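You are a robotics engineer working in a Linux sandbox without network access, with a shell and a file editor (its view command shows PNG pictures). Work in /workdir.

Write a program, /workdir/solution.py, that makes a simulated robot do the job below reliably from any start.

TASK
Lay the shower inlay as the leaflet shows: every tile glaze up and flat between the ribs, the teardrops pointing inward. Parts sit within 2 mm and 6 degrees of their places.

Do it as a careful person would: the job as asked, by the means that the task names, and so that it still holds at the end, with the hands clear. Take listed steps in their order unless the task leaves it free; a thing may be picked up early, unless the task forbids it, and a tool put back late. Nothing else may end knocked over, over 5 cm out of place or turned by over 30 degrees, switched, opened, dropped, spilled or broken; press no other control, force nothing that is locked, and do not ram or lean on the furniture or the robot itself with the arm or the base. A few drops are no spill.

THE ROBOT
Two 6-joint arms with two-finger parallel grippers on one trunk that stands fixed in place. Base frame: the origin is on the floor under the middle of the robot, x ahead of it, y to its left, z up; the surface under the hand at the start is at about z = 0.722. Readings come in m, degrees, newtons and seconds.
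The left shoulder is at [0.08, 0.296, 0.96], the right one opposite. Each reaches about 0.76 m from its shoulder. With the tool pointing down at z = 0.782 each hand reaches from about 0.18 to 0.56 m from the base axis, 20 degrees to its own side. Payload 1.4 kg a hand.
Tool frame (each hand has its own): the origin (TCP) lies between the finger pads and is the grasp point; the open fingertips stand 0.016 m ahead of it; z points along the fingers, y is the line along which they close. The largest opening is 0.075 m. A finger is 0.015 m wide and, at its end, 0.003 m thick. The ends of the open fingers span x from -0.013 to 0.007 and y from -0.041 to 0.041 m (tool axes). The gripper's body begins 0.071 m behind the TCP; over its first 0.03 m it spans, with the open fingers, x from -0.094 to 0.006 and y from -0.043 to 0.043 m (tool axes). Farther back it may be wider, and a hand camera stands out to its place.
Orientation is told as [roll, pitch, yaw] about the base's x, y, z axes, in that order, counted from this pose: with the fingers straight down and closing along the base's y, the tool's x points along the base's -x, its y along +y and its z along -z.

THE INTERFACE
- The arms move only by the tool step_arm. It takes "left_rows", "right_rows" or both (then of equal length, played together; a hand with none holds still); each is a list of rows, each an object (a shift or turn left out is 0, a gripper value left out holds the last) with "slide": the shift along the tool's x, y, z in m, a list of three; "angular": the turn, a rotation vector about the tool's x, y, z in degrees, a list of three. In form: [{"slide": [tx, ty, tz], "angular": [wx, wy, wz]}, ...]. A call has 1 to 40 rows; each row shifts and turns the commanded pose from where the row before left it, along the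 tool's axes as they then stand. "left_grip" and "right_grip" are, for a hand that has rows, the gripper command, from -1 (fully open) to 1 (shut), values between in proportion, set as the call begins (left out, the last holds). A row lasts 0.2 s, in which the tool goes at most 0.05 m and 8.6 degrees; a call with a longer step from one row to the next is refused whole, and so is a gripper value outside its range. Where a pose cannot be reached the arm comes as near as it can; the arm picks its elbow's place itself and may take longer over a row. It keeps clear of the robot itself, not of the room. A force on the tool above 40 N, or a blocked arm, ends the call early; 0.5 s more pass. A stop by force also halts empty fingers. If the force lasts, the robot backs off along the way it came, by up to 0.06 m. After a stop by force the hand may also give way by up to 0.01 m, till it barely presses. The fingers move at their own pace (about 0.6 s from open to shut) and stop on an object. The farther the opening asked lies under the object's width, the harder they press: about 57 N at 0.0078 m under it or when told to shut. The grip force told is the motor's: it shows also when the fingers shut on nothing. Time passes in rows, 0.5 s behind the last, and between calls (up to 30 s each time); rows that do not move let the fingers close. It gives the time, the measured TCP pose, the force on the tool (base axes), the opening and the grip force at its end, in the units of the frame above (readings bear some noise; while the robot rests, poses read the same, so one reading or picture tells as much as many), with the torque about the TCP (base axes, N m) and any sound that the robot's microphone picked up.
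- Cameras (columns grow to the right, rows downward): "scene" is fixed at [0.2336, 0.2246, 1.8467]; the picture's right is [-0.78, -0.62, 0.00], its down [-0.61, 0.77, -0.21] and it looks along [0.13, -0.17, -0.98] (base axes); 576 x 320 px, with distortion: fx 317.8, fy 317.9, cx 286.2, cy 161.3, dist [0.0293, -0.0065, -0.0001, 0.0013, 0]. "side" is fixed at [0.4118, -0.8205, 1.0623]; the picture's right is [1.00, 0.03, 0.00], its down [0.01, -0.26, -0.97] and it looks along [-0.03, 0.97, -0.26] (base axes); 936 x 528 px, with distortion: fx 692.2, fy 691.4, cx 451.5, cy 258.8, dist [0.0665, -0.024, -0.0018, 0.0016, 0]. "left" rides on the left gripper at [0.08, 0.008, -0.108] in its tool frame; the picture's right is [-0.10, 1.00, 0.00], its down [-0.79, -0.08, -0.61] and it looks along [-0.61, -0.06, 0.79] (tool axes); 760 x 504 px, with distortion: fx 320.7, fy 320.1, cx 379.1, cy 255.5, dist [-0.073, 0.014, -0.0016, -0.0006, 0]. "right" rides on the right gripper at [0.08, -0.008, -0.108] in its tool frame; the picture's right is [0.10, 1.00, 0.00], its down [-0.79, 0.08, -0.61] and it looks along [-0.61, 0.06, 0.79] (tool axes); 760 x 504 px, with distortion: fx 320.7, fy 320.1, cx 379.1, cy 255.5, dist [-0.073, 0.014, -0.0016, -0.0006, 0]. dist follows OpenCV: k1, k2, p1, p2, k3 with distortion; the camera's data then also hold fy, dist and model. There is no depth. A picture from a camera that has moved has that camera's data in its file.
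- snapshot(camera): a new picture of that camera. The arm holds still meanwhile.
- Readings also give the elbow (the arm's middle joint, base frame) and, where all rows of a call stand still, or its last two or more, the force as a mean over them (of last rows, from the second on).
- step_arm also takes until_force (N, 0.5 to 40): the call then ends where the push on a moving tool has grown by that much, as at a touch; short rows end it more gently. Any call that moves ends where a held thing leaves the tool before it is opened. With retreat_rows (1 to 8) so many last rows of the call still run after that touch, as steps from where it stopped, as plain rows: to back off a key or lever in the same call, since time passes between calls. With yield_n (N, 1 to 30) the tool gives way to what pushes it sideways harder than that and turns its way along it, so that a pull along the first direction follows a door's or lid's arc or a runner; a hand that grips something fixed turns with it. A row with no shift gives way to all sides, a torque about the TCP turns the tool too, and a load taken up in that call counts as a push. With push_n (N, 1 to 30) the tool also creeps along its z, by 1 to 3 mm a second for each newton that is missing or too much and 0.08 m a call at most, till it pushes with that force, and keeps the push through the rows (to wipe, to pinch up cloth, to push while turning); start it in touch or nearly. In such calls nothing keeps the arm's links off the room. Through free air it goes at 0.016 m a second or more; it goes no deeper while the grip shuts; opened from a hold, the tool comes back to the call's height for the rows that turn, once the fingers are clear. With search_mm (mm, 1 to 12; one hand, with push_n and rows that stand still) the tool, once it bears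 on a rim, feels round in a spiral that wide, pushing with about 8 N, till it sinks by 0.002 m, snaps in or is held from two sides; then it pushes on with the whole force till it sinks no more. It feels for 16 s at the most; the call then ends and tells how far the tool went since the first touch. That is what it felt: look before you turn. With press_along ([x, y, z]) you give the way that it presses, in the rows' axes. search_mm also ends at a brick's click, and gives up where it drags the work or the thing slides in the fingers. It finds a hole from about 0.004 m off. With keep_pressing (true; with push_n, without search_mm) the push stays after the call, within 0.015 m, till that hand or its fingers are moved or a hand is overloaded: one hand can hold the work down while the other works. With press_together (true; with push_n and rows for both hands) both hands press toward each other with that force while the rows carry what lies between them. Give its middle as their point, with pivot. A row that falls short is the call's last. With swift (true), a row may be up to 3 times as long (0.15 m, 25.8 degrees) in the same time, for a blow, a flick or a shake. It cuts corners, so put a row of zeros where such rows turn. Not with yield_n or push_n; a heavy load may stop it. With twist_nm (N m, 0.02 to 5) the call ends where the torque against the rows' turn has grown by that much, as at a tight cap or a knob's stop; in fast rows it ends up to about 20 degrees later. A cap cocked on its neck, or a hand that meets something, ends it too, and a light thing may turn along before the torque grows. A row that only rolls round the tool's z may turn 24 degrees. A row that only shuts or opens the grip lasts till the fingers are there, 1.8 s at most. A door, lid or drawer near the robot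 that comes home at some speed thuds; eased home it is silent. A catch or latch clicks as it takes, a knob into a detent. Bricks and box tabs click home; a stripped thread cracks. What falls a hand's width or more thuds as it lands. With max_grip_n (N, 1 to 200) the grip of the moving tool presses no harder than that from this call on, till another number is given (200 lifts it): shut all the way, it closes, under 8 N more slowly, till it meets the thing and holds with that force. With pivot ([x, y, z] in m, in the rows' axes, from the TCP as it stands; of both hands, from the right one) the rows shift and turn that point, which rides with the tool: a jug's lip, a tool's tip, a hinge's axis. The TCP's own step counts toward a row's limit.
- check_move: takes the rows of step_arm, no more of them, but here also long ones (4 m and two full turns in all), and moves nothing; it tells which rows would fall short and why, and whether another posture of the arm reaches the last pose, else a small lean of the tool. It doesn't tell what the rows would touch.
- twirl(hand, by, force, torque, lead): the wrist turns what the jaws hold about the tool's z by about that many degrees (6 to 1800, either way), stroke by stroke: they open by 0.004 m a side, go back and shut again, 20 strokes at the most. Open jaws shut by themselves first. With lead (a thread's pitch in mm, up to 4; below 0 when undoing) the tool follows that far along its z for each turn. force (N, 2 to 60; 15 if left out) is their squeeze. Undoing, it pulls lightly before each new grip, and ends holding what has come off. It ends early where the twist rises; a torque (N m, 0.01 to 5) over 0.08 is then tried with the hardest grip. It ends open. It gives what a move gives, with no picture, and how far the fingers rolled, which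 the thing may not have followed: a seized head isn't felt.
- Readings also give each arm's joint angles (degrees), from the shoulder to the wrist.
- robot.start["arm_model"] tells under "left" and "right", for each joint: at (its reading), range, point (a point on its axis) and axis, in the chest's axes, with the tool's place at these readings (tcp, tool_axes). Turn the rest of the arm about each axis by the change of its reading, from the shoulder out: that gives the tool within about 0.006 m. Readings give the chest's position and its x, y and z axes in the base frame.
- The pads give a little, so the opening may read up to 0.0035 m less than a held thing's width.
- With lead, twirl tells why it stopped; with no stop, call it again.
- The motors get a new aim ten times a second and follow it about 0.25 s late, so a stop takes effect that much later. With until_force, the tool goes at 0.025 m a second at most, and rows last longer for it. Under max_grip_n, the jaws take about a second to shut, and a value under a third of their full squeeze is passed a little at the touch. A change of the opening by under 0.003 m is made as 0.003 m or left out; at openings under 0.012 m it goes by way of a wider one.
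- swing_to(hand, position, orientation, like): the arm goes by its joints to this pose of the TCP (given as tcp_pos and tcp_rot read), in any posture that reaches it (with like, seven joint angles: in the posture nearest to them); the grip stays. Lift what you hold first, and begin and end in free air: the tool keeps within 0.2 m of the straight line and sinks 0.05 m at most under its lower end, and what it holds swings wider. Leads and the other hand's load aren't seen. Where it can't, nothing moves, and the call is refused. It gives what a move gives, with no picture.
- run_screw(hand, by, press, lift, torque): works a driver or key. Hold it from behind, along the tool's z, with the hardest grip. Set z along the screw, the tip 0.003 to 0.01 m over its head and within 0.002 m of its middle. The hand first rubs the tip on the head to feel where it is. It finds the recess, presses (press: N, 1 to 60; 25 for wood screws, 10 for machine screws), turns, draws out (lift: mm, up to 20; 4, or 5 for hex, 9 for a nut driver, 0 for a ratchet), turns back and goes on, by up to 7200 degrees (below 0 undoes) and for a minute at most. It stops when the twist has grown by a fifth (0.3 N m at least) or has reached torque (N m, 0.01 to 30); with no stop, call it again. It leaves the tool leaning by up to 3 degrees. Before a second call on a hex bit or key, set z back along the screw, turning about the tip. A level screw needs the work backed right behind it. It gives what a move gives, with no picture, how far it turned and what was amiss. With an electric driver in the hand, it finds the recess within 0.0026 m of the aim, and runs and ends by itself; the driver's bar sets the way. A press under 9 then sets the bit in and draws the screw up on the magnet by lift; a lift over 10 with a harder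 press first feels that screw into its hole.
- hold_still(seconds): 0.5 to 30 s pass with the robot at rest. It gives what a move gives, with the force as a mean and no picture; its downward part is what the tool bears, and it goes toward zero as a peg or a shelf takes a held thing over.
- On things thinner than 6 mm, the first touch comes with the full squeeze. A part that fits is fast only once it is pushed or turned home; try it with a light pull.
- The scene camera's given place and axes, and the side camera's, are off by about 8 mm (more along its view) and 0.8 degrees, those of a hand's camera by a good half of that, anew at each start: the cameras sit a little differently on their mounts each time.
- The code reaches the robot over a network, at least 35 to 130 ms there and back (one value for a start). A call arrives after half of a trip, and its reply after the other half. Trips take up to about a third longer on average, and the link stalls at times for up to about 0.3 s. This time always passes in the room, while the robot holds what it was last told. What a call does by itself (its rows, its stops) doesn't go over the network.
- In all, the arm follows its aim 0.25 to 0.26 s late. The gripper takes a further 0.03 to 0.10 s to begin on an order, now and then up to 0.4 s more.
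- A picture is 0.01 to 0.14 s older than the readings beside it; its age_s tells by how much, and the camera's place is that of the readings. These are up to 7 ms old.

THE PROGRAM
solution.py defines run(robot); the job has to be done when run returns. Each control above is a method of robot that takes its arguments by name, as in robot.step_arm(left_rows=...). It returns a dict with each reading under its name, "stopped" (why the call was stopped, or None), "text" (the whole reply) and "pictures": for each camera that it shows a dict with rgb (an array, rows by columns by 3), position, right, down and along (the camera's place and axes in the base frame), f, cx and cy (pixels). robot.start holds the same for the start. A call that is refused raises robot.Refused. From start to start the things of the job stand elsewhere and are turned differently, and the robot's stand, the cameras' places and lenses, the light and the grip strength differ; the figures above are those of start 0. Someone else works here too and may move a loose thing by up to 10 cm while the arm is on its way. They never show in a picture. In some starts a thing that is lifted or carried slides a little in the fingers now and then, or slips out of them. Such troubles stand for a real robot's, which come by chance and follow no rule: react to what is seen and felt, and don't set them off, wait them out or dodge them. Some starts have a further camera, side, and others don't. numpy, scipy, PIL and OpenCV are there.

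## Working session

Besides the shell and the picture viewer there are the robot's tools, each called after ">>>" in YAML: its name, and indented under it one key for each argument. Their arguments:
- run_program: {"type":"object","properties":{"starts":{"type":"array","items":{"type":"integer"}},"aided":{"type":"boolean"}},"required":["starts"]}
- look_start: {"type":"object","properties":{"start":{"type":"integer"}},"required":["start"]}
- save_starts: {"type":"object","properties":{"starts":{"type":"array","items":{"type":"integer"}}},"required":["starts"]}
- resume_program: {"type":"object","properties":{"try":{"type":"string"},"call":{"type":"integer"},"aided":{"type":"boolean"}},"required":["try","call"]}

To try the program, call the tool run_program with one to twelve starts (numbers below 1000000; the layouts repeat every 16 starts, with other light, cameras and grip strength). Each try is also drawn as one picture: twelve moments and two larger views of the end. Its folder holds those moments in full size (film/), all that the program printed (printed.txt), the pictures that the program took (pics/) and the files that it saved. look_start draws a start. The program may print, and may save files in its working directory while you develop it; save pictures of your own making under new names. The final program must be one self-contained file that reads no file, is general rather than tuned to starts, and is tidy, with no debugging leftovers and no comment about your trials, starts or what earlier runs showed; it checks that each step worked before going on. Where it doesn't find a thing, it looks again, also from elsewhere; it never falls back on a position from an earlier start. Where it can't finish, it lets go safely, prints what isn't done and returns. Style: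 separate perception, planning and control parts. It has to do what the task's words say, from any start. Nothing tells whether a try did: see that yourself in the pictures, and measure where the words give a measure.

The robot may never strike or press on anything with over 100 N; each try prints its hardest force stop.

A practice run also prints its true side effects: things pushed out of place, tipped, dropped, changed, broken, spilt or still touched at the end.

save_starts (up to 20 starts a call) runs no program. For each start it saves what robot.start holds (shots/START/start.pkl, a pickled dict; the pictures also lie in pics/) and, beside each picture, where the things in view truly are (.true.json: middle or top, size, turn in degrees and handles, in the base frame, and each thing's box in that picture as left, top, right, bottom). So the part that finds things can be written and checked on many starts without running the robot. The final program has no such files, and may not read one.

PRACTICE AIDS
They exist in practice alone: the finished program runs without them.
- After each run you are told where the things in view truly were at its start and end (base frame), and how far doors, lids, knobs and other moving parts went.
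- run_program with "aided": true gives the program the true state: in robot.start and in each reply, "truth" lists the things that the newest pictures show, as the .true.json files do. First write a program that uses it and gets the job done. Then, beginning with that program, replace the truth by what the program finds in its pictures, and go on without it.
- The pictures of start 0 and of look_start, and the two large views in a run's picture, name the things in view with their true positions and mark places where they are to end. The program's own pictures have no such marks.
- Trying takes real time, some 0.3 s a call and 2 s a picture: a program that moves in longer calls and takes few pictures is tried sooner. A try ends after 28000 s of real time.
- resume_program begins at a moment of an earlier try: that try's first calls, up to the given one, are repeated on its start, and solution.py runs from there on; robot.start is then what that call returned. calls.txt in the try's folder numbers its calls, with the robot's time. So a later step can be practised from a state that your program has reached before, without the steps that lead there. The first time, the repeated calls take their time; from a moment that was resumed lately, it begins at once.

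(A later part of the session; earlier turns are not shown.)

>>> run_program:
  starts: [31,45,47,33,40,30,37,43,46,49]
  aided: true

```text
start 31: the program ran to its end; ended at 404 s after 178 calls; force stops 0; side effects: none; picture: runs/022_start31/film.png
truly, at the start (base frame, m): teardrop tile middle [0.413, -0.258, 0.727], turned 180.0 degrees; white octagon tile middle [0.578, -0.155, 0.727], turned -91.0 degrees; white octagon tile middle [0.479, 0.32, 0.727], turned -174.0 degrees; teardrop tile middle [0.399, 0.208, 0.727], turned 98.0 degrees; white octagon tile middle [0.388, -0.151, 0.727], turned 17.0 degrees; red octagon tile middle [0.64, -0.246, 0.727], turned -169.0 degrees; red octagon tile middle [0.403, 0.301, 0.727], turned -92.0 degrees; white octagon tile middle [0.475, -0.138, 0.727], turned -72.0 degrees; teardrop tile middle [0.696, 0.11, 0.727], turned -144.0 degrees; white octagon tile middle [0.583, 0.217, 0.727], turned -122.0 degrees; white octagon tile middle [0.589, 0.323, 0.727], turned -97.0 degrees; teardrop tile middle [0.498, -0.246, 0.727], turned -103.0 degrees; black dot tile middle [0.521, -0.342, 0.727], turned -87.0 degrees; yellow dot tile middle [0.381, 0.364, 0.727], turned 104.0 degrees; black dot tile middle [0.395, -0.37, 0.727], turned -83.0 degrees; black dot tile middle [0.545, 0.407, 0.727], turned -23.0 degrees
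truly, at the end (base frame, m): teardrop tile middle [0.413, -0.258, 0.727], turned 180.0 degrees; white octagon tile middle [0.578, -0.155, 0.727], turned -91.0 degrees; white octagon tile middle [0.479, 0.32, 0.727], turned -174.0 degrees; teardrop tile middle [0.399, 0.208, 0.727], turned 98.0 degrees; white octagon tile middle [0.388, -0.151, 0.727], turned 17.0 degrees; red octagon tile middle [0.64, -0.246, 0.727], turned -169.0 degrees; red octagon tile middle [0.403, 0.301, 0.727], turned -92.0 degrees; white octagon tile middle [0.475, -0.138, 0.727], turned -72.0 degrees; teardrop tile middle [0.696, 0.11, 0.727], turned -144.0 degrees; white octagon tile middle [0.583, 0.217, 0.727], turned -122.0 degrees; white octagon tile middle [0.588, 0.323, 0.727], turned -97.0 degrees; teardrop tile middle [0.498, -0.246, 0.727], turned -103.0 degrees; black dot tile middle [0.521, -0.342, 0.727], turned -87.0 degrees; yellow dot tile middle [0.381, 0.364, 0.727], turned 104.0 degrees; black dot tile middle [0.395, -0.37, 0.727], turned -83.0 degrees; black dot tile middle [0.545, 0.407, 0.727], turned -23.0 degrees

start 45: the program ran to its end; ended at 375 s after 165 calls; force stops 0; side effects: none; picture: runs/022_start45/film.png
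truly, at the start (base frame, m): teardrop tile middle [0.403, -0.315, 0.727], turned -166.0 degrees; white octagon tile middle [0.604, -0.211, 0.727], turned -85.0 degrees; white octagon tile middle [0.492, 0.261, 0.727], turned -92.0 degrees; teardrop tile middle [0.38, 0.166, 0.727], turned -79.0 degrees; white octagon tile middle [0.364, -0.175, 0.727], turned -87.0 degrees; red octagon tile middle [0.59, -0.326, 0.727], turned -88.0 degrees; red octagon tile middle [0.366, 0.292, 0.727], turned -172.0 degrees; white octagon tile middle [0.513, -0.218, 0.727], turned -71.0 degrees; teardrop tile middle [0.597, 0.156, 0.727], turned 171.0 degrees; white octagon tile middle [0.513, 0.16, 0.727], turned -85.0 degrees; white octagon tile middle [0.583, 0.265, 0.727], turned -132.0 degrees; teardrop tile middle [0.506, -0.305, 0.727], turned -151.0 degrees; black dot tile middle [0.47, -0.38, 0.727], turned -96.0 degrees; yellow dot tile middle [0.427, 0.299, 0.727], turned -64.0 degrees; black dot tile middle [0.365, -0.409, 0.727], turned -175.0 degrees; black dot tile middle [0.48, 0.364, 0.727], turned -133.0 degrees
truly, at the end (base frame, m): teardrop tile middle [0.403, -0.315, 0.727], turned -166.0 degrees; white octagon tile middle [0.604, -0.211, 0.727], turned -85.0 degrees; white octagon tile middle [0.492, 0.261, 0.727], turned -92.0 degrees; teardrop tile middle [0.38, 0.166, 0.727], turned -79.0 degrees; white octagon tile middle [0.364, -0.175, 0.727], turned -87.0 degrees; red octagon tile middle [0.59, -0.326, 0.727], turned -88.0 degrees; red octagon tile middle [0.366, 0.292, 0.727], turned -172.0 degrees; white octagon tile middle [0.513, -0.218, 0.727], turned -71.0 degrees; teardrop tile middle [0.597, 0.156, 0.727], turned 171.0 degrees;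 white octagon tile middle [0.513, 0.16, 0.727], turned -85.0 degrees; white octagon tile middle [0.583, 0.265, 0.727], turned -132.0 degrees; teardrop tile middle [0.506, -0.305, 0.727], turned -151.0 degrees; black dot tile middle [0.47, -0.38, 0.727], turned -96.0 degrees; yellow dot tile middle [0.427, 0.299, 0.727], turned -64.0 degrees; black dot tile middle [0.365, -0.409, 0.727], turned -175.0 degrees; black dot tile middle [0.48, 0.364, 0.727], turned -133.0 degrees

start 47: the program ran to its end; ended at 301 s after 143 calls; force stops 0; side effects: none; picture: runs/022_start47/film.png
truly, at the start (base frame, m): teardrop tile middle [0.413, -0.258, 0.727], turned 180.0 degrees; white octagon tile middle [0.578, -0.155, 0.727], turned -91.0 degrees; white octagon tile middle [0.479, 0.32, 0.727], turned -174.0 degrees; teardrop tile middle [0.399, 0.208, 0.727], turned 98.0 degrees; white octagon tile middle [0.388, -0.151, 0.727], turned 17.0 degrees; red octagon tile middle [0.64, -0.246, 0.727], turned -169.0 degrees; red octagon tile middle [0.403, 0.301, 0.727], turned -92.0 degrees; white octagon tile middle [0.475, -0.138, 0.727], turned -72.0 degrees; teardrop tile middle [0.696, 0.11, 0.727], turned -144.0 degrees; white octagon tile middle [0.583, 0.217, 0.727], turned -122.0 degrees; white octagon tile middle [0.589, 0.323, 0.727], turned -97.0 degrees; teardrop tile middle [0.498, -0.246, 0.727], turned -103.0 degrees; black dot tile middle [0.521, -0.342, 0.727], turned -87.0 degrees; yellow dot tile middle [0.381, 0.364, 0.727], turned 104.0 degrees; black dot tile middle [0.395, -0.37, 0.727], turned -83.0 degrees; black dot tile middle [0.545, 0.407, 0.727], turned -23.0 degrees
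truly, at the end (base frame, m): teardrop tile middle [0.413, -0.258, 0.727], turned 180.0 degrees; white octagon tile middle [0.578, -0.155, 0.727], turned -91.0 degrees; white octagon tile middle [0.479, 0.32, 0.727], turned -174.0 degrees; teardrop tile middle [0.399, 0.208, 0.727], turned 98.0 degrees; white octagon tile middle [0.388, -0.151, 0.727], turned 17.0 degrees; red octagon tile middle [0.64, -0.246, 0.727], turned -169.0 degrees; red octagon tile middle [0.403, 0.301, 0.727], turned -92.0 degrees; white octagon tile middle [0.475, -0.138, 0.727], turned -72.0 degrees; teardrop tile middle [0.696, 0.11, 0.727], turned -144.0 degrees; white octagon tile middle [0.583, 0.217, 0.727], turned -122.0 degrees; white octagon tile middle [0.589, 0.323, 0.727], turned -97.0 degrees; teardrop tile middle [0.498, -0.246, 0.727], turned -103.0 degrees; black dot tile middle [0.521, -0.342, 0.727], turned -87.0 degrees; yellow dot tile middle [0.381, 0.364, 0.727], turned 104.0 degrees; black dot tile middle [0.395, -0.37, 0.727], turned -83.0 degrees; black dot tile middle [0.545, 0.407, 0.727], turned -23.0 degrees

start 33: the program ran to its end; ended at 599 s after 242 calls; force stops 0; side effects: none; picture: runs/022_start33/film.png
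truly, at the start (base frame, m): teardrop tile middle [0.414, -0.259, 0.727], turned 109.0 degrees; white octagon tile middle [0.609, -0.152, 0.727], turned -60.0 degrees; white octagon tile middle [0.501, 0.331, 0.727], turned -73.0 degrees; teardrop tile middle [0.405, 0.226, 0.727], turned -140.0 degrees; white octagon tile middle [0.402, -0.158, 0.727], turned -93.0 degrees; red octagon tile middle [0.597, -0.256, 0.727], turned -101.0 degrees; red octagon tile middle [0.39, 0.34, 0.727], turned -101.0 degrees; white octagon tile middle [0.508, -0.146, 0.727], turned -93.0 degrees; teardrop tile middle [0.586, 0.239, 0.727], turned -176.0 degrees; white octagon tile middle [0.505, 0.253, 0.727], turned -93.0 degrees; white octagon tile middle [0.587, 0.323, 0.727], turned -110.0 degrees; teardrop tile middle [0.496, -0.229, 0.727], turned -95.0 degrees; black dot tile middle [0.488, -0.35, 0.727], turned -67.0 degrees; yellow dot tile middle [0.524, 0.421, 0.727], turned -96.0 degrees; black dot tile middle [0.366, -0.339, 0.727], turned 157.0 degrees; black dot tile middle [0.568, 0.395, 0.727], turned -124.0 degrees
truly, at the end (base frame, m): teardrop tile middle [0.414, -0.259, 0.727], turned 109.0 degrees; white octagon tile middle [0.609, -0.152, 0.727], turned -60.0 degrees; white octagon tile middle [0.501, 0.331, 0.727], turned -73.0 degrees; teardrop tile middle [0.405, 0.226, 0.727], turned -140.0 degrees; white octagon tile middle [0.402, -0.158, 0.727], turned -93.0 degrees; red octagon tile middle [0.597, -0.256, 0.727], turned -101.0 degrees; red octagon tile middle [0.386, 0.347, 0.727], turned -99.0 degrees; white octagon tile middle [0.508, -0.146, 0.727], turned -93.0 degrees; teardrop tile middle [0.586, 0.239, 0.727], turned -176.0 degrees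; white octagon tile middle [0.505, 0.253, 0.727], turned -93.0 degrees; white octagon tile middle [0.589, 0.326, 0.727], turned -104.0 degrees; teardrop tile middle [0.496, -0.229, 0.727], turned -95.0 degrees; black dot tile middle [0.488, -0.35, 0.727], turned -67.0 degrees; yellow dot tile middle [0.524, 0.421, 0.727], turned -96.0 degrees; black dot tile middle [0.366, -0.339, 0.727], turned 157.0 degrees; black dot tile middle [0.568, 0.395, 0.727], turned -124.0 degrees

start 40: the program ran to its end; ended at 424 s after 230 calls; force stops 1, the hardest at 40 N; side effects: none; picture: runs/022_start40/film.png
truly, at the start (base frame, m): teardrop tile middle [0.412, -0.213, 0.727], turned 6.0 degrees; white octagon tile middle [0.613, -0.099, 0.727], turned -92.0 degrees; white octagon tile middle [0.496, 0.368, 0.727], turned -78.0 degrees; teardrop tile middle [0.367, 0.28, 0.727], turned 102.0 degrees; white octagon tile middle [0.369, -0.09, 0.727], turned -81.0 degrees; red octagon tile middle [0.58, -0.184, 0.727], turned -80.0 degrees; red octagon tile middle [0.359, 0.386, 0.727], turned -100.0 degrees; white octagon tile middle [0.475, -0.076, 0.727], turned -86.0 degrees; teardrop tile middle [0.578, 0.268, 0.727], turned -152.0 degrees; white octagon tile middle [0.472, 0.281, 0.727], turned -98.0 degrees; white octagon tile middle [0.582, 0.377, 0.727], turned -121.0 degrees; teardrop tile middle [0.5, -0.194, 0.727], turned -96.0 degrees; black dot tile middle [0.531, -0.27, 0.727], turned 170.0 degrees; yellow dot tile middle [0.54, 0.497, 0.727], turned -104.0 degrees; black dot tile middle [0.35, -0.19, 0.727], turned -56.0 degrees; black dot tile middle [0.452, 0.459, 0.727], turned -131.0 degrees
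truly, at the end (base frame, m): teardrop tile middle [0.412, -0.213, 0.727], turned 6.0 degrees; white octagon tile middle [0.613, -0.099, 0.727], turned -92.0 degrees; white octagon tile middle [0.496, 0.368, 0.727], turned -78.0 degrees; teardrop tile middle [0.367, 0.28, 0.727], turned 102.0 degrees; white octagon tile middle [0.369, -0.09, 0.727], turned -81.0 degrees; red octagon tile middle [0.58, -0.184, 0.727], turned -80.0 degrees; red octagon tile middle [0.359, 0.386, 0.727], turned -100.0 degrees; white octagon tile middle [0.475, -0.076, 0.727], turned -86.0 degrees; teardrop tile middle [0.578, 0.268, 0.727], turned -152.0 degrees; white octagon tile middle [0.472, 0.281, 0.727], turned -98.0 degrees; white octagon tile middle [0.582, 0.377, 0.727], turned -121.0 degrees; teardrop tile middle [0.5, -0.194, 0.727], turned -96.0 degrees; black dot tile middle [0.531, -0.27, 0.727], turned 170.0 degrees; yellow dot tile middle [0.54, 0.497, 0.727], turned -104.0 degrees; black dot tile middle [0.35, -0.19, 0.727], turned -56.0 degrees; black dot tile middle [0.452, 0.459, 0.727], turned -131.0 degrees

start 30: the program ran to its end; ended at 377 s after 200 calls; force stops 0; side effects: none; picture: runs/022_start30/film.png
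truly, at the start (base frame, m): teardrop tile middle [0.373, -0.23, 0.727], turned 175.0 degrees; white octagon tile middle [0.593, -0.136, 0.727], turned -73.0 degrees; white octagon tile middle [0.491, 0.322, 0.727], turned -90.0 degrees; teardrop tile middle [0.385, 0.208, 0.727], turned 161.0 degrees; white octagon tile middle [0.357, -0.141, 0.727], turned -95.0 degrees; red octagon tile middle [0.61, -0.223, 0.727], turned 94.0 degrees; red octagon tile middle [0.37, 0.336, 0.727], turned -107.0 degrees; white octagon tile middle [0.458, -0.127, 0.727], turned -19.0 degrees; teardrop tile middle [0.59, 0.215, 0.727], turned 168.0 degrees; white octagon tile middle [0.473, 0.237, 0.727], turned -114.0 degrees; white octagon tile middle [0.564, 0.317, 0.727], turned -86.0 degrees; teardrop tile middle [0.507, -0.258, 0.727], turned -121.0 degrees; black dot tile middle [0.437, -0.272, 0.727], turned -121.0 degrees; yellow dot tile middle [0.486, 0.459, 0.727], turned 130.0 degrees; black dot tile middle [0.485, -0.348, 0.727], turned -121.0 degrees; black dot tile middle [0.579, 0.438, 0.727], turned -113.0 degrees
truly, at the end (base frame, m): teardrop tile middle [0.373, -0.23, 0.727], turned 175.0 degrees; white octagon tile middle [0.593, -0.136, 0.727], turned -73.0 degrees; white octagon tile middle [0.491, 0.322, 0.727], turned -90.0 degrees; teardrop tile middle [0.385, 0.208, 0.727], turned 161.0 degrees; white octagon tile middle [0.357, -0.141, 0.727], turned -95.0 degrees; red octagon tile middle [0.61, -0.223, 0.727], turned 94.0 degrees; red octagon tile middle [0.37, 0.336, 0.727], turned -107.0 degrees; white octagon tile middle [0.458, -0.127, 0.727], turned -19.0 degrees; teardrop tile middle [0.59, 0.215, 0.727], turned 168.0 degrees; white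 octagon tile middle [0.473, 0.237, 0.727], turned -114.0 degrees; white octagon tile middle [0.564, 0.317, 0.727], turned -86.0 degrees; teardrop tile middle [0.507, -0.258, 0.727], turned -121.0 degrees; black dot tile middle [0.437, -0.272, 0.727], turned -121.0 degrees; yellow dot tile middle [0.486, 0.459, 0.727], turned 130.0 degrees; black dot tile middle [0.485, -0.348, 0.727], turned -121.0 degrees; black dot tile middle [0.579, 0.438, 0.727], turned -113.0 degrees

start 37: the program ran to its end; ended at 272 s after 128 calls; force stops 0; side effects: none; picture: runs/022_start37/film.png
truly, at the start (base frame, m): teardrop tile middle [0.331, -0.307, 0.727], turned -155.0 degrees; white octagon tile middle [0.559, -0.183, 0.727], turned -100.0 degrees; white octagon tile middle [0.434, 0.263, 0.727], turned -83.0 degrees; teardrop tile middle [0.343, 0.17, 0.727], turned 107.0 degrees; white octagon tile middle [0.317, -0.178, 0.727], turned -87.0 degrees; red octagon tile middle [0.552, -0.31, 0.727], turned -111.0 degrees; red octagon tile middle [0.331, 0.272, 0.727], turned -78.0 degrees; white octagon tile middle [0.474, -0.187, 0.727], turned -68.0 degrees; teardrop tile middle [0.532, 0.183, 0.727], turned 169.0 degrees; white octagon tile middle [0.425, 0.185, 0.727], turned -101.0 degrees; white octagon tile middle [0.552, 0.268, 0.727], turned -95.0 degrees; teardrop tile middle [0.438, -0.275, 0.727], turned -76.0 degrees; black dot tile middle [0.44, -0.347, 0.727], turned -62.0 degrees; yellow dot tile middle [0.443, 0.374, 0.727], turned 150.0 degrees; black dot tile middle [0.411, -0.394, 0.727], turned -99.0 degrees; black dot tile middle [0.495, 0.37, 0.727], turned -27.0 degrees
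truly, at the end (base frame, m): teardrop tile middle [0.331, -0.307, 0.727], turned -155.0 degrees; white octagon tile middle [0.559, -0.183, 0.727], turned -100.0 degrees; white octagon tile middle [0.434, 0.263, 0.727], turned -83.0 degrees; teardrop tile middle [0.343, 0.17, 0.727], turned 107.0 degrees; white octagon tile middle [0.317, -0.178, 0.727], turned -87.0 degrees; red octagon tile middle [0.552, -0.31, 0.727], turned -111.0 degrees; red octagon tile middle [0.331, 0.272, 0.727], turned -78.0 degrees; white octagon tile middle [0.474, -0.187, 0.727], turned -68.0 degrees; teardrop tile middle [0.532, 0.183, 0.727], turned 169.0 degrees; white octagon tile middle [0.425, 0.185, 0.727], turned -101.0 degrees; white octagon tile middle [0.552, 0.268, 0.727], turned -95.0 degrees; teardrop tile middle [0.438, -0.275, 0.727], turned -76.0 degrees; black dot tile middle [0.44, -0.347, 0.727], turned -62.0 degrees; yellow dot tile middle [0.443, 0.374, 0.727], turned 150.0 degrees; black dot tile middle [0.411, -0.394, 0.727], turned -99.0 degrees; black dot tile middle [0.495, 0.37, 0.727], turned -27.0 degrees

start 43: the program ran to its end; ended at 254 s after 113 calls; force stops 0; side effects: none; picture: runs/022_start43/film.png
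truly, at the start (base frame, m): teardrop tile middle [0.377, -0.33, 0.727], turned 156.0 degrees; white octagon tile middle [0.586, -0.246, 0.727], turned -134.0 degrees; white octagon tile middle [0.51, 0.223, 0.727], turned -85.0 degrees; teardrop tile middle [0.359, 0.12, 0.727], turned 87.0 degrees; white octagon tile middle [0.416, -0.228, 0.727], turned 162.0 degrees; red octagon tile middle [0.582, -0.33, 0.727], turned -90.0 degrees; red octagon tile middle [0.41, 0.219, 0.727], turned -97.0 degrees; white octagon tile middle [0.499, -0.231, 0.727], turned -74.0 degrees; teardrop tile middle [0.583, 0.136, 0.727], turned 167.0 degrees; white octagon tile middle [0.438, 0.115, 0.727], turned -99.0 degrees; white octagon tile middle [0.672, 0.125, 0.727], turned -126.0 degrees; teardrop tile middle [0.507, -0.356, 0.727], turned -82.0 degrees; black dot tile middle [0.447, -0.329, 0.727], turned -81.0 degrees; yellow dot tile middle [0.573, 0.206, 0.727], turned 128.0 degrees; black dot tile middle [0.375, -0.392, 0.727], turned -88.0 degrees; black dot tile middle [0.605, 0.298, 0.727], turned 106.0 degrees
truly, at the end (base frame, m): teardrop tile middle [0.377, -0.33, 0.727], turned 156.0 degrees; white octagon tile middle [0.586, -0.246, 0.727], turned -134.0 degrees; white octagon tile middle [0.51, 0.223, 0.727], turned -85.0 degrees; teardrop tile middle [0.359, 0.12, 0.727], turned 87.0 degrees; white octagon tile middle [0.416, -0.228, 0.727], turned 162.0 degrees; red octagon tile middle [0.582, -0.33, 0.727], turned -90.0 degrees; red octagon tile middle [0.41, 0.219, 0.727], turned -97.0 degrees; white octagon tile middle [0.499, -0.231, 0.727], turned -74.0 degrees; teardrop tile middle [0.583, 0.136, 0.727], turned 167.0 degrees; white octagon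 tile middle [0.438, 0.115, 0.727], turned -99.0 degrees; white octagon tile middle [0.672, 0.125, 0.727], turned -126.0 degrees; teardrop tile middle [0.507, -0.356, 0.727], turned -82.0 degrees; black dot tile middle [0.447, -0.329, 0.727], turned -81.0 degrees; yellow dot tile middle [0.573, 0.206, 0.727], turned 128.0 degrees; black dot tile middle [0.375, -0.392, 0.727], turned -88.0 degrees; black dot tile middle [0.605, 0.298, 0.727], turned 106.0 degrees

start 46: the program ran to its end; ended at 376 s after 199 calls; force stops 0; side effects: none; picture: runs/022_start46/film.png
truly, at the start (base frame, m): teardrop tile middle [0.373, -0.23, 0.727], turned 175.0 degrees; white octagon tile middle [0.593, -0.136, 0.727], turned -73.0 degrees; white octagon tile middle [0.491, 0.322, 0.727], turned -90.0 degrees; teardrop tile middle [0.385, 0.208, 0.727], turned 161.0 degrees; white octagon tile middle [0.357, -0.141, 0.727], turned -95.0 degrees; red octagon tile middle [0.61, -0.223, 0.727], turned 94.0 degrees; red octagon tile middle [0.37, 0.336, 0.727], turned -107.0 degrees; white octagon tile middle [0.458, -0.127, 0.727], turned -19.0 degrees; teardrop tile middle [0.59, 0.215, 0.727], turned 168.0 degrees; white octagon tile middle [0.473, 0.237, 0.727], turned -114.0 degrees; white octagon tile middle [0.564, 0.317, 0.727], turned -86.0 degrees; teardrop tile middle [0.507, -0.258, 0.727], turned -121.0 degrees; black dot tile middle [0.437, -0.272, 0.727], turned -121.0 degrees; yellow dot tile middle [0.486, 0.459, 0.727], turned 130.0 degrees; black dot tile middle [0.485, -0.348, 0.727], turned -121.0 degrees; black dot tile middle [0.579, 0.438, 0.727], turned -113.0 degrees
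truly, at the end (base frame, m): teardrop tile middle [0.373, -0.23, 0.727], turned 175.0 degrees; white octagon tile middle [0.593, -0.136, 0.727], turned -73.0 degrees; white octagon tile middle [0.491, 0.322, 0.727], turned -90.0 degrees; teardrop tile middle [0.385, 0.208, 0.727], turned 161.0 degrees; white octagon tile middle [0.357, -0.141, 0.727], turned -95.0 degrees; red octagon tile middle [0.61, -0.223, 0.727], turned 94.0 degrees; red octagon tile middle [0.37, 0.336, 0.727], turned -107.0 degrees; white octagon tile middle [0.458, -0.127, 0.727], turned -19.0 degrees; teardrop tile middle [0.59, 0.215, 0.727], turned 168.0 degrees; white octagon tile middle [0.473, 0.237, 0.727], turned -114.0 degrees; white octagon tile middle [0.564, 0.317, 0.727], turned -86.0 degrees; teardrop tile middle [0.507, -0.258, 0.727], turned -121.0 degrees; black dot tile middle [0.437, -0.272, 0.727], turned -121.0 degrees; yellow dot tile middle [0.486, 0.459, 0.727], turned 130.0 degrees; black dot tile middle [0.485, -0.348, 0.727], turned -121.0 degrees; black dot tile middle [0.579, 0.438, 0.727], turned -113.0 degrees

start 49: the program ran to its end; ended at 298 s after 140 calls; force stops 0; side effects: none; picture: runs/022_start49/film.png
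truly, at the start (base frame, m): teardrop tile middle [0.414, -0.259, 0.727], turned 109.0 degrees; white octagon tile middle [0.609, -0.152, 0.727], turned -60.0 degrees; white octagon tile middle [0.501, 0.331, 0.727], turned -73.0 degrees; teardrop tile middle [0.405, 0.226, 0.727], turned -140.0 degrees; white octagon tile middle [0.402, -0.158, 0.727], turned -93.0 degrees; red octagon tile middle [0.597, -0.256, 0.727], turned -101.0 degrees; red octagon tile middle [0.39, 0.34, 0.727], turned -101.0 degrees; white octagon tile middle [0.508, -0.146, 0.727], turned -93.0 degrees; teardrop tile middle [0.586, 0.239, 0.727], turned -176.0 degrees; white octagon tile middle [0.505, 0.253, 0.727], turned -93.0 degrees; white octagon tile middle [0.587, 0.323, 0.727], turned -110.0 degrees; teardrop tile middle [0.496, -0.229, 0.727], turned -95.0 degrees; black dot tile middle [0.488, -0.35, 0.727], turned -67.0 degrees; yellow dot tile middle [0.524, 0.421, 0.727], turned -96.0 degrees; black dot tile middle [0.366, -0.339, 0.727], turned 157.0 degrees; black dot tile middle [0.568, 0.395, 0.727], turned -124.0 degrees
truly, at the end (base frame, m): teardrop tile middle [0.414, -0.259, 0.727], turned 109.0 degrees; white octagon tile middle [0.609, -0.152, 0.727], turned -60.0 degrees; white octagon tile middle [0.501, 0.331, 0.727], turned -73.0 degrees; teardrop tile middle [0.405, 0.226, 0.727], turned -140.0 degrees; white octagon tile middle [0.402, -0.158, 0.727], turned -93.0 degrees; red octagon tile middle [0.597, -0.256, 0.727], turned -101.0 degrees; red octagon tile middle [0.39, 0.34, 0.727], turned -101.0 degrees; white octagon tile middle [0.508, -0.146, 0.727], turned -93.0 degrees; teardrop tile middle [0.586, 0.239, 0.727], turned -176.0 degrees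; white octagon tile middle [0.505, 0.253, 0.727], turned -93.0 degrees; white octagon tile middle [0.587, 0.323, 0.727], turned -110.0 degrees; teardrop tile middle [0.496, -0.229, 0.727], turned -95.0 degrees; black dot tile middle [0.488, -0.35, 0.727], turned -67.0 degrees; yellow dot tile middle [0.524, 0.421, 0.727], turned -96.0 degrees; black dot tile middle [0.366, -0.339, 0.727], turned 157.0 degrees; black dot tile middle [0.568, 0.395, 0.727], turned -124.0 degrees
```

```bash
cd /workdir; ls; ls -d */ ; ls tries 2>/dev/null | tail -20; wc -l src/*.py
```

```text
a1.py
a2.py
a3.py
a4.py
a5.py
a6.py
a7.py
a8.py
b1.py
b2.py
b3.py
b4.py
b5.py
base.py
build.py
c1.py
c2.py
c3.py
c4.py
c5.py
c6.py
core.py
d1.py
d2.py
d3.py
d4.py
d5.py
d6.py
d7.py
d8.py
dev_a.py
dev_b.py
dev_c.py
dev_common.py
dev_d.py
dev_e.py
dev_f.py
dev_g.py
dev_s.py
dev_survey.py
e1.py
e2.py
ed.py
ends.py
ev.py
f1.py
f2.py
f3.py
f4.py
f5.py
f6.py
f7.py
fitlib.py
geo.py
kin.py
pics
plot.py
runs
shots
show.py
solution.py
src
src_012
src_018
src_020
src_021
start0
t1.py
t10.py
t11.py
t2.py
t3.py
t3b.py
t4.py
t5.py
t6.py
t7.py
t8.py
t9.py
tmp
u1.py
u10.py
u2.py
u3.py
u4.py
u5.py
u6.py
u7.py
u8.py
u9.py
v1.py
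v2.py
v3.py
v4.py
w1.py
w2.py
w3.py
w4.py
w5.py
w6.py
w7.py
w8.py
w9.py
x1.py
y1.py
y2.py
y3.py
y4.py
y5.py
z1.py
z2.py
z3.py
z4.py
z5.py
pics/
runs/
shots/
src/
src_012/
src_018/
src_020/
src_021/
start0/
tmp/
    63 src/00_head.py
   118 src/10_geometry.py
   165 src/20_models.py
   330 src/30_vision.py
   221 src/40_detect.py
   207 src/42_strays.py
   317 src/45_world.py
   168 src/50_kinematics.py
   100 src/60_paths.py
   429 src/65_plans.py
   119 src/70_hand.py
   152 src/80_skills.py
   189 src/90_job.py
  2578 total
```

```bash
cd /workdir; cat ev.py; cat c5.py; cat dev_common.py; cat dev_s.py
```

```text
import sys,re
run=sys.argv[1];lo,hi=(int(sys.argv[2]),int(sys.argv[3])) if len(sys.argv)>3 else (0,9999)
n=0;last=None;rep=0;out=[]
for l in open(f'runs/{run}/log.txt'):
    m=re.match(r'  #(\d+)',l)
    if m: n=int(m[1]);continue
    if not lo<=n<=hi or l.startswith(('    adj','  steer True','  took','LOOSE','MOUNT','EMPTY')): continue
    l=re.sub(r'\s+',' ',l.strip());l=re.sub(r'(\d+\.\d)\d+',r'\1',l) if not l.startswith('CHECK') else l
    l=l.replace(' mm in the tray','').replace(' tile at','').replace('[ ','[').replace('TROUBLE','!').replace('PLAN ','')
    l=re.sub(r' [\d.]+s t (\d+)\.\d',r' t\1',l)
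    key=l[:22]
    if key==last and not l.startswith(('take','drag','CHECK')): rep+=1;continue
    if rep: out[-1]+=f' x{rep+1}'
    last,rep=key,0;out.append(f'{n} {l[:150]}')
print('\n'.join(out))
from show import *
import re
for run in sys.argv[1].split(','):
    run='020_start'+run if len(run)<4 else run;L=load(run);txt=open(f'runs/{run}/log.txt').read()
    lag={int(m[2]):np.array(m[1].split(),float) for m in re.finditer(r'lag \[([^\]]*)\] F [^\n]*\n  #(\d+)',txt)}
    line='';prev=None;cnt=0
    for n,e in enumerate(L[:int(sys.argv[2])]):
        if not(e['load'] and e['load'][0]=='green'):
            if line: print(line);line=''
            continue
        T=e['load'][1];g=invert(e['hand'])@T;end=np.sign(invert(g)[0,3]);R=invert(e['tray'])@T
        r=apply(R,(end*.1125,0,0))/MM;far=apply(R,(-end*.1125,0,0))/MM
        if abs(abs(r[0])-94)>8 or r[2]>10: continue
        if not line:
            f=invert(g)[:3,3]/MM;line=f'{run[9:]}:{n} {e["side"][0]} lean{np.degrees(np.arcsin(g[2,0]*end)):.0f} f({abs(f[0]):.0f},{f[2]:.1f}) roll{np.degrees(R[2,1]):.0f}:';cnt=0
        cnt+=1
        if cnt<=7: line+=f' ({abs(r[0])-94.1:+.1f} {abs(r[1]):.1f} {r[2]:.1f}|{far[2]:.0f} L{-lag.get(n,np.zeros(3))[1]*np.sign(r[1]):.0f})'
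    if line: print(line)
import pickle,time,traceback
LOG=[]
np.set_printoptions(suppress=True,linewidth=200,precision=2)
U=np.r_[[57.3]*3,[1e3]*3]
OUT=[]
def P(*a):
    if not OUT: OUT.append(open('log.txt','w'))
    print(*a,file=OUT[0],flush=True)
def ang(T): return angles_of(T)/DEG
def rec(t): return (t.kind,t.pose,t.score,t.fallen)
_look=World.look
def look(self,hand,search=False):
    w0=hand.where();loose0=[rec(t) for t in self.loose];g0=hand.grip;t0=hand.reply['t'];dropped=set(self.handled)
    v=_look(self,hand,search)
    n=len(LOG)
    LOG.append(dict(side=hand.side,rgb=cv2.imencode('.jpg',v.rgb,[cv2.IMWRITE_JPEG_QUALITY,97,cv2.IMWRITE_JPEG_SAMPLING_FACTOR,cv2.IMWRITE_JPEG_SAMPLING_FACTOR_444])[1],hand=v.hand,start=w0,cov=v.covariance,mount=v.mount,opening=v.opening,tray=self.tray.pose,f=v.focal[0],fy=v.focal[1],cx=v.centre[0],cy=v.centre[1],dist=v.distortion,
       loose=[rec(t) for t in self.loose],loose0=loose0,filled=[s.state=='seated' for s in self.slots],perched=[(i,s.tile.pose) for i,s in enumerate(self.slots) if s.state=='perched'],grip0=g0,load=hand.load and rec(hand.load),extra=[],dropped=dropped,reading=hand.calibration.reading))
    s=f'  #{n} {hand.side[0]} sure{int(v.sure)}{int(v.on_tray)} s{v.surprise:.0f}{" WAITED" if hand.reply["t"]!=t0 else ""} d{twist_between(w0,v.hand)*U} z{(v.hand[2,3]-TABLE)/MM:.1f} e{hand.arm.joints(hand.calibration.reading)[2]/DEG:.0f}'
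    if hand.load:
        g=invert(v.hand)@hand.load.pose;s+=f' load {hand.load.score:.2f}/{hand.load.seen} g{g[:3,3]/MM}{ang(g)} w{hand.opening()/MM:.1f}'
    if search: s+=f' loose {len(self.loose)} missing {self.missing() or ""}'
    P(s);return v
World.look=look
_play=Hand._play
def play(self,aims,**o):
    ok=_play(self,aims,**o)
    if not ok: P('  !! play',self.side,self.reply['stopped'],[l[:200] for l in self.reply['text'].split('\n') if 'row' in l and not l.startswith('stopped')][:1],self.reading()[:3,3]/MM,np.array(self._read('force')))
    return ok
Hand._play=play
_adj=Hand.adjust
def adj(self,tw,*a,**k):
    ok=_adj(self,tw,*a,**k);P('    adjust',tw*U,'lag',twist_between(self.aim,self.reading())[3:]/MM,'F',np.array(self._read('force')));return ok
Hand.adjust=adj
def save(robot): pickle.dump(dict(log=LOG,truth=robot.start.get('truth')),open('log.pkl','wb'))
_choose=Planner.choose
def choose(self,slots):
    t0=time.process_time();p=_choose(self,slots);dt=time.process_time()-t0
    if not np.isfinite(p.cost): P('NO PLAN',[str(s) for s in slots],[(t.kind,t.pose[:2,3]) for t in self.world.loose if t.kind in [s.kind for s in slots]],f'{dt:.1f}s')
    elif isinstance(p,Drag): P('PLAN drag',p.tile.kind+'!'*p.tile.fallen,p.hand.side,f'{p.cost:.2f}',p.tile.pose[:3,3]/MM,ang(p.tile.pose),'spot',apply(invert(p.tile.pose),p.contact[:3,3])/MM,'att',ang(p.contact),'way',p.way/MM,p.slot,f'{dt:.1f}s t',p.hand.reply['t'])
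    else: P('PLAN take',p.tile.kind+'!'*p.tile.fallen,p.hand.side,f'{p.cost:.2f}',p.tile.pose[:3,3]/MM,ang(p.tile.pose),'grasp',ang(p.grasp),(p.grasp[:3,3]/MM).round(1),round(p.opening/MM,1),p.slot or p.goal[:2,3]/MM,f'{dt:.1f}s t',p.hand.reply['t'])
    return p
Planner.choose=choose
def _init(self,*a):
    Exception.__init__(self,*a);P('TROUBLE',*a)
Trouble.__init__=_init
_steer=Worker.steer
def steer(self,hand,stage,*a):
    ok=_steer(self,hand,stage,*a);e=invert(stage.pose@stage.point)@hand.load.pose@stage.point
    P('  steer',ok,'z',round(((stage.pose@stage.point)[2,3]-FLOOR)/MM,1),'err',e[:3,3]/MM,ang(e));return ok
Worker.steer=steer
_take=Worker.take
def take(self,plan):
    _take(self,plan);h=plan.hand;P('  took',round(h.opening()/MM,1),h._read('finger_force'),'grip',h.grip[:3,3]/MM,ang(h.grip))
Worker.take=take
_weigh=Seating.weigh
def weigh(self,view):
    _weigh(self,view);self.txt=getattr(self,'txt','')+f' {self.lead():+.2f}/{self.misfits[-1]-self.misfits[:-1].min():.2f}'
Seating.weigh=weigh
_judge=World.judge
def judge(self,slot,S):
    _judge(self,slot,S);k=S.txt.count('/');r=invert(S.place)@(S.perched(99)).pose
    P('CHECK',slot,self.slots.index(slot),'filled' if slot.state=='seated' else 'NOT FILLED',len(LOG)-k,k,slot.state,S.txt,np.array(S.scores),np.array(S.turns)/DEG,*([] if slot.state=='seated' else [r[:3,3]/MM,ang(r)]))
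World.judge=judge
_as=World._add_stray
def add_stray(self,t):
    _as(self,t);r=invert(self.tray.pose)@t.pose;P('STRAY',t.kind+'!'*t.fallen,r[:3,3]/MM,ang(r),f'{t.score:.2f}','loose' if t in self.loose else 'perched',len(LOG))
World._add_stray=add_stray
_insp=Job.inspect
def inspect(self):
    _insp(self);P('INSPECT',[self.world.slots.index(s) for s in self.world.having('unsure')])
Job.inspect=inspect
_fm=find_mount
def find_mount(v):
    r=_fm(v);P('MOUNT',round(r[1],2));return r
_search=Job.search
def search(self,looks):
    _search(self,looks)
    if looks>20: report(self.world)
Job.search=search
def report(W):
    for t in W.loose: P('LOOSE',t.kind,*(t.pose[:2,3]).round(4),round(ang(t.pose)[0],1),round(t.range,2))
    P('TRAY',*W.tray.pose[:2,3].round(4),round(ang(W.tray.pose)[0],2),'missing',W.missing(),'looks',len(LOG))
_run=run
_finish=Job.finish
def finish(self):
    _finish(self);P('EMPTY',[str(s)+s.state for s in self.world.slots if s.state!='seated'],'t',max(h.clock() for h in self.hands))
Job.finish=finish
Job.SECONDS=2600
def run(robot):
    try: _run(robot)
    except Exception: P(traceback.format_exc())
    P('END cpu',round(time.process_time()),'looks',len(LOG))
    save(robot)
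_mt=World._move_tray
def mt(self,seen):
    d=invert(self.tray.pose)@seen;P('TRAYMOVE',d[:3,3]/MM,ang(d));_mt(self,seen)
World._move_tray=mt
def work(self):
    self.prepare();self.complete(self.world.steps[0])
Job.work=work
def finish2(self):
    self.let_go();P('EMPTY',[str(s)+s.state for s in self.world.steps[0] if s.state!='seated'],'t',max(h.clock() for h in self.hands))
Job.finish=finish2
Job.SECONDS=900
```

```bash
cd /workdir; for s in 31 45 47 33 40 30 37 43 46 49; do echo == $s; grep -E "EMPTY|TROUBLE|CHECK|Trace|!! play|NO PLAN" runs/022_start$s/log.txt | cut -c1-170; done
```

```text
== 31
TROUBLE the tray is not where it was
CHECK green tile at (-94, 0) mm in the tray 1 filled 40 2 seated  +0.13/0.62 +0.46/1.89 [1. 1.] [0.04 0.02]
CHECK green tile at (94, 0) mm in the tray 0 filled 57 2 seated  +0.03/1.09 +0.40/1.88 [0.95 0.95] [ 0.08 -0.  ]
EMPTY [] t 404.2
== 45
CHECK green tile at (-94, 0) mm in the tray 1 filled 40 2 seated  +0.07/0.44 +0.46/1.77 [1. 1.] [0.14 0.05]
CHECK green tile at (94, 0) mm in the tray 0 filled 55 1 seated  +0.28/1.19 [1.] [-0.08]
EMPTY [] t 375.0
== 47
CHECK green tile at (-94, 0) mm in the tray 1 filled 28 2 seated  +0.13/0.71 +0.61/1.92 [0.97 1.  ] [ 0.07 -0.02]
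CHECK green tile at (94, 0) mm in the tray 0 filled 47 2 seated  +0.15/1.11 +0.49/1.86 [0.96 1.  ] [-0.15 -0.13]
EMPTY [] t 300.4
== 33
CHECK green tile at (-94, 0) mm in the tray 1 filled 37 2 seated  +0.05/0.35 +0.36/1.58 [1.   0.99] [-0.03 -0.07]
TROUBLE the fingers did not come to the tile
TROUBLE the tile is not where it was
NO PLAN ['green tile at (94, 0) mm in the tray', 'green tile at (-94, 0) mm in the tray'] [] 0.0s
TROUBLE no tile can be had
  !! play left stopped in row 8 (left hand): the held thing left the tool; the commanded pose is now the measured one [] [452.76 257.88 837.71] [ 0.4  0.5 -0.4]
TROUBLE the left hand did not get there
NO PLAN ['green tile at (94, 0) mm in the tray', 'green tile at (-94, 0) mm in the tray'] [] 0.0s
TROUBLE no tile can be had
NO PLAN ['green tile at (94, 0) mm in the tray', 'green tile at (-94, 0) mm in the tray'] [] 0.0s
TROUBLE no tile can be had
CHECK green tile at (94, 0) mm in the tray 0 filled 86 1 seated  +0.22/1.15 [0.93] [-0.04]
EMPTY [] t 598.5
== 40
CHECK green tile at (-94, 0) mm in the tray 1 filled 29 2 seated  +0.08/0.54 +0.44/1.85 [1.   0.99] [ 0.06 -0.06]
  !! play left stopped in row 3 (left hand): the force on the tool passed its limit at 40 N (the readings are from after the stop); the commanded pose is now the measured
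TROUBLE the fingers did not come to the tile
TROUBLE the tile did not come to its place
TROUBLE the tile did not come to its place
TROUBLE the tile did not come to its place
TROUBLE the tile did not come to its place
TROUBLE the tile did not come to its place
  !! play left stopped in row 7 (left hand): the force on the tool changed by as much as was asked; the commanded pose now lies on the row's line, as far along as the too
TROUBLE the tile is not where it was
CHECK green tile at (94, 0) mm in the tray 0 filled 78 1 seated  +0.18/0.88 [0.99] [-0.14]
EMPTY [] t 424.1
== 30
CHECK green tile at (-94, 0) mm in the tray 1 filled 31 2 seated  +0.03/0.31 +0.76/1.92 [0.9 1. ] [-0.09  0.02]
TROUBLE the tile did not come to its place
TROUBLE the tile did not come to its place
TROUBLE the tile did not come to its place
CHECK green tile at (94, 0) mm in the tray 0 filled 73 1 seated  +0.22/0.93 [1.] [-0.04]
EMPTY [] t 376.5
== 37
CHECK green tile at (-94, 0) mm in the tray 1 filled 22 2 seated  +0.10/0.46 +0.42/1.69 [1.   0.99] [-0.05  0.16]
CHECK green tile at (94, 0) mm in the tray 0 filled 41 2 seated  +0.15/0.73 +0.42/1.85 [0.99 0.99] [0.06 0.02]
EMPTY [] t 271.3
== 43
CHECK green tile at (94, 0) mm in the tray 0 filled 20 1 seated  +0.30/0.80 [0.99] [-0.02]
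CHECK green tile at (-94, 0) mm in the tray 1 filled 35 2 seated  +0.07/0.47 +0.87/2.17 [1. 1.] [0.19 0.16]
EMPTY [] t 253.5
== 46
CHECK green tile at (-94, 0) mm in the tray 1 filled 26 2 seated  +0.07/0.51 +0.56/2.01 [0.91 0.97] [ 0.09 -0.03]
TROUBLE the tile did not come to its place
TROUBLE the tile did not come to its place
TROUBLE the tile did not come to its place
CHECK green tile at (94, 0) mm in the tray 0 filled 66 2 seated  +0.11/0.89 +0.31/1.48 [0.9  0.91] [-0.39 -0.23]
EMPTY [] t 376.2
== 49
CHECK green tile at (-94, 0) mm in the tray 1 filled 31 2 seated  +0.06/0.43 +0.41/1.73 [0.99 0.94] [ 0.14 -0.  ]
TROUBLE the tile is not where it was
CHECK green tile at (94, 0) mm in the tray 0 filled 47 1 seated  +0.19/0.66 [0.96] [-0.]
EMPTY [] t 297.4
```

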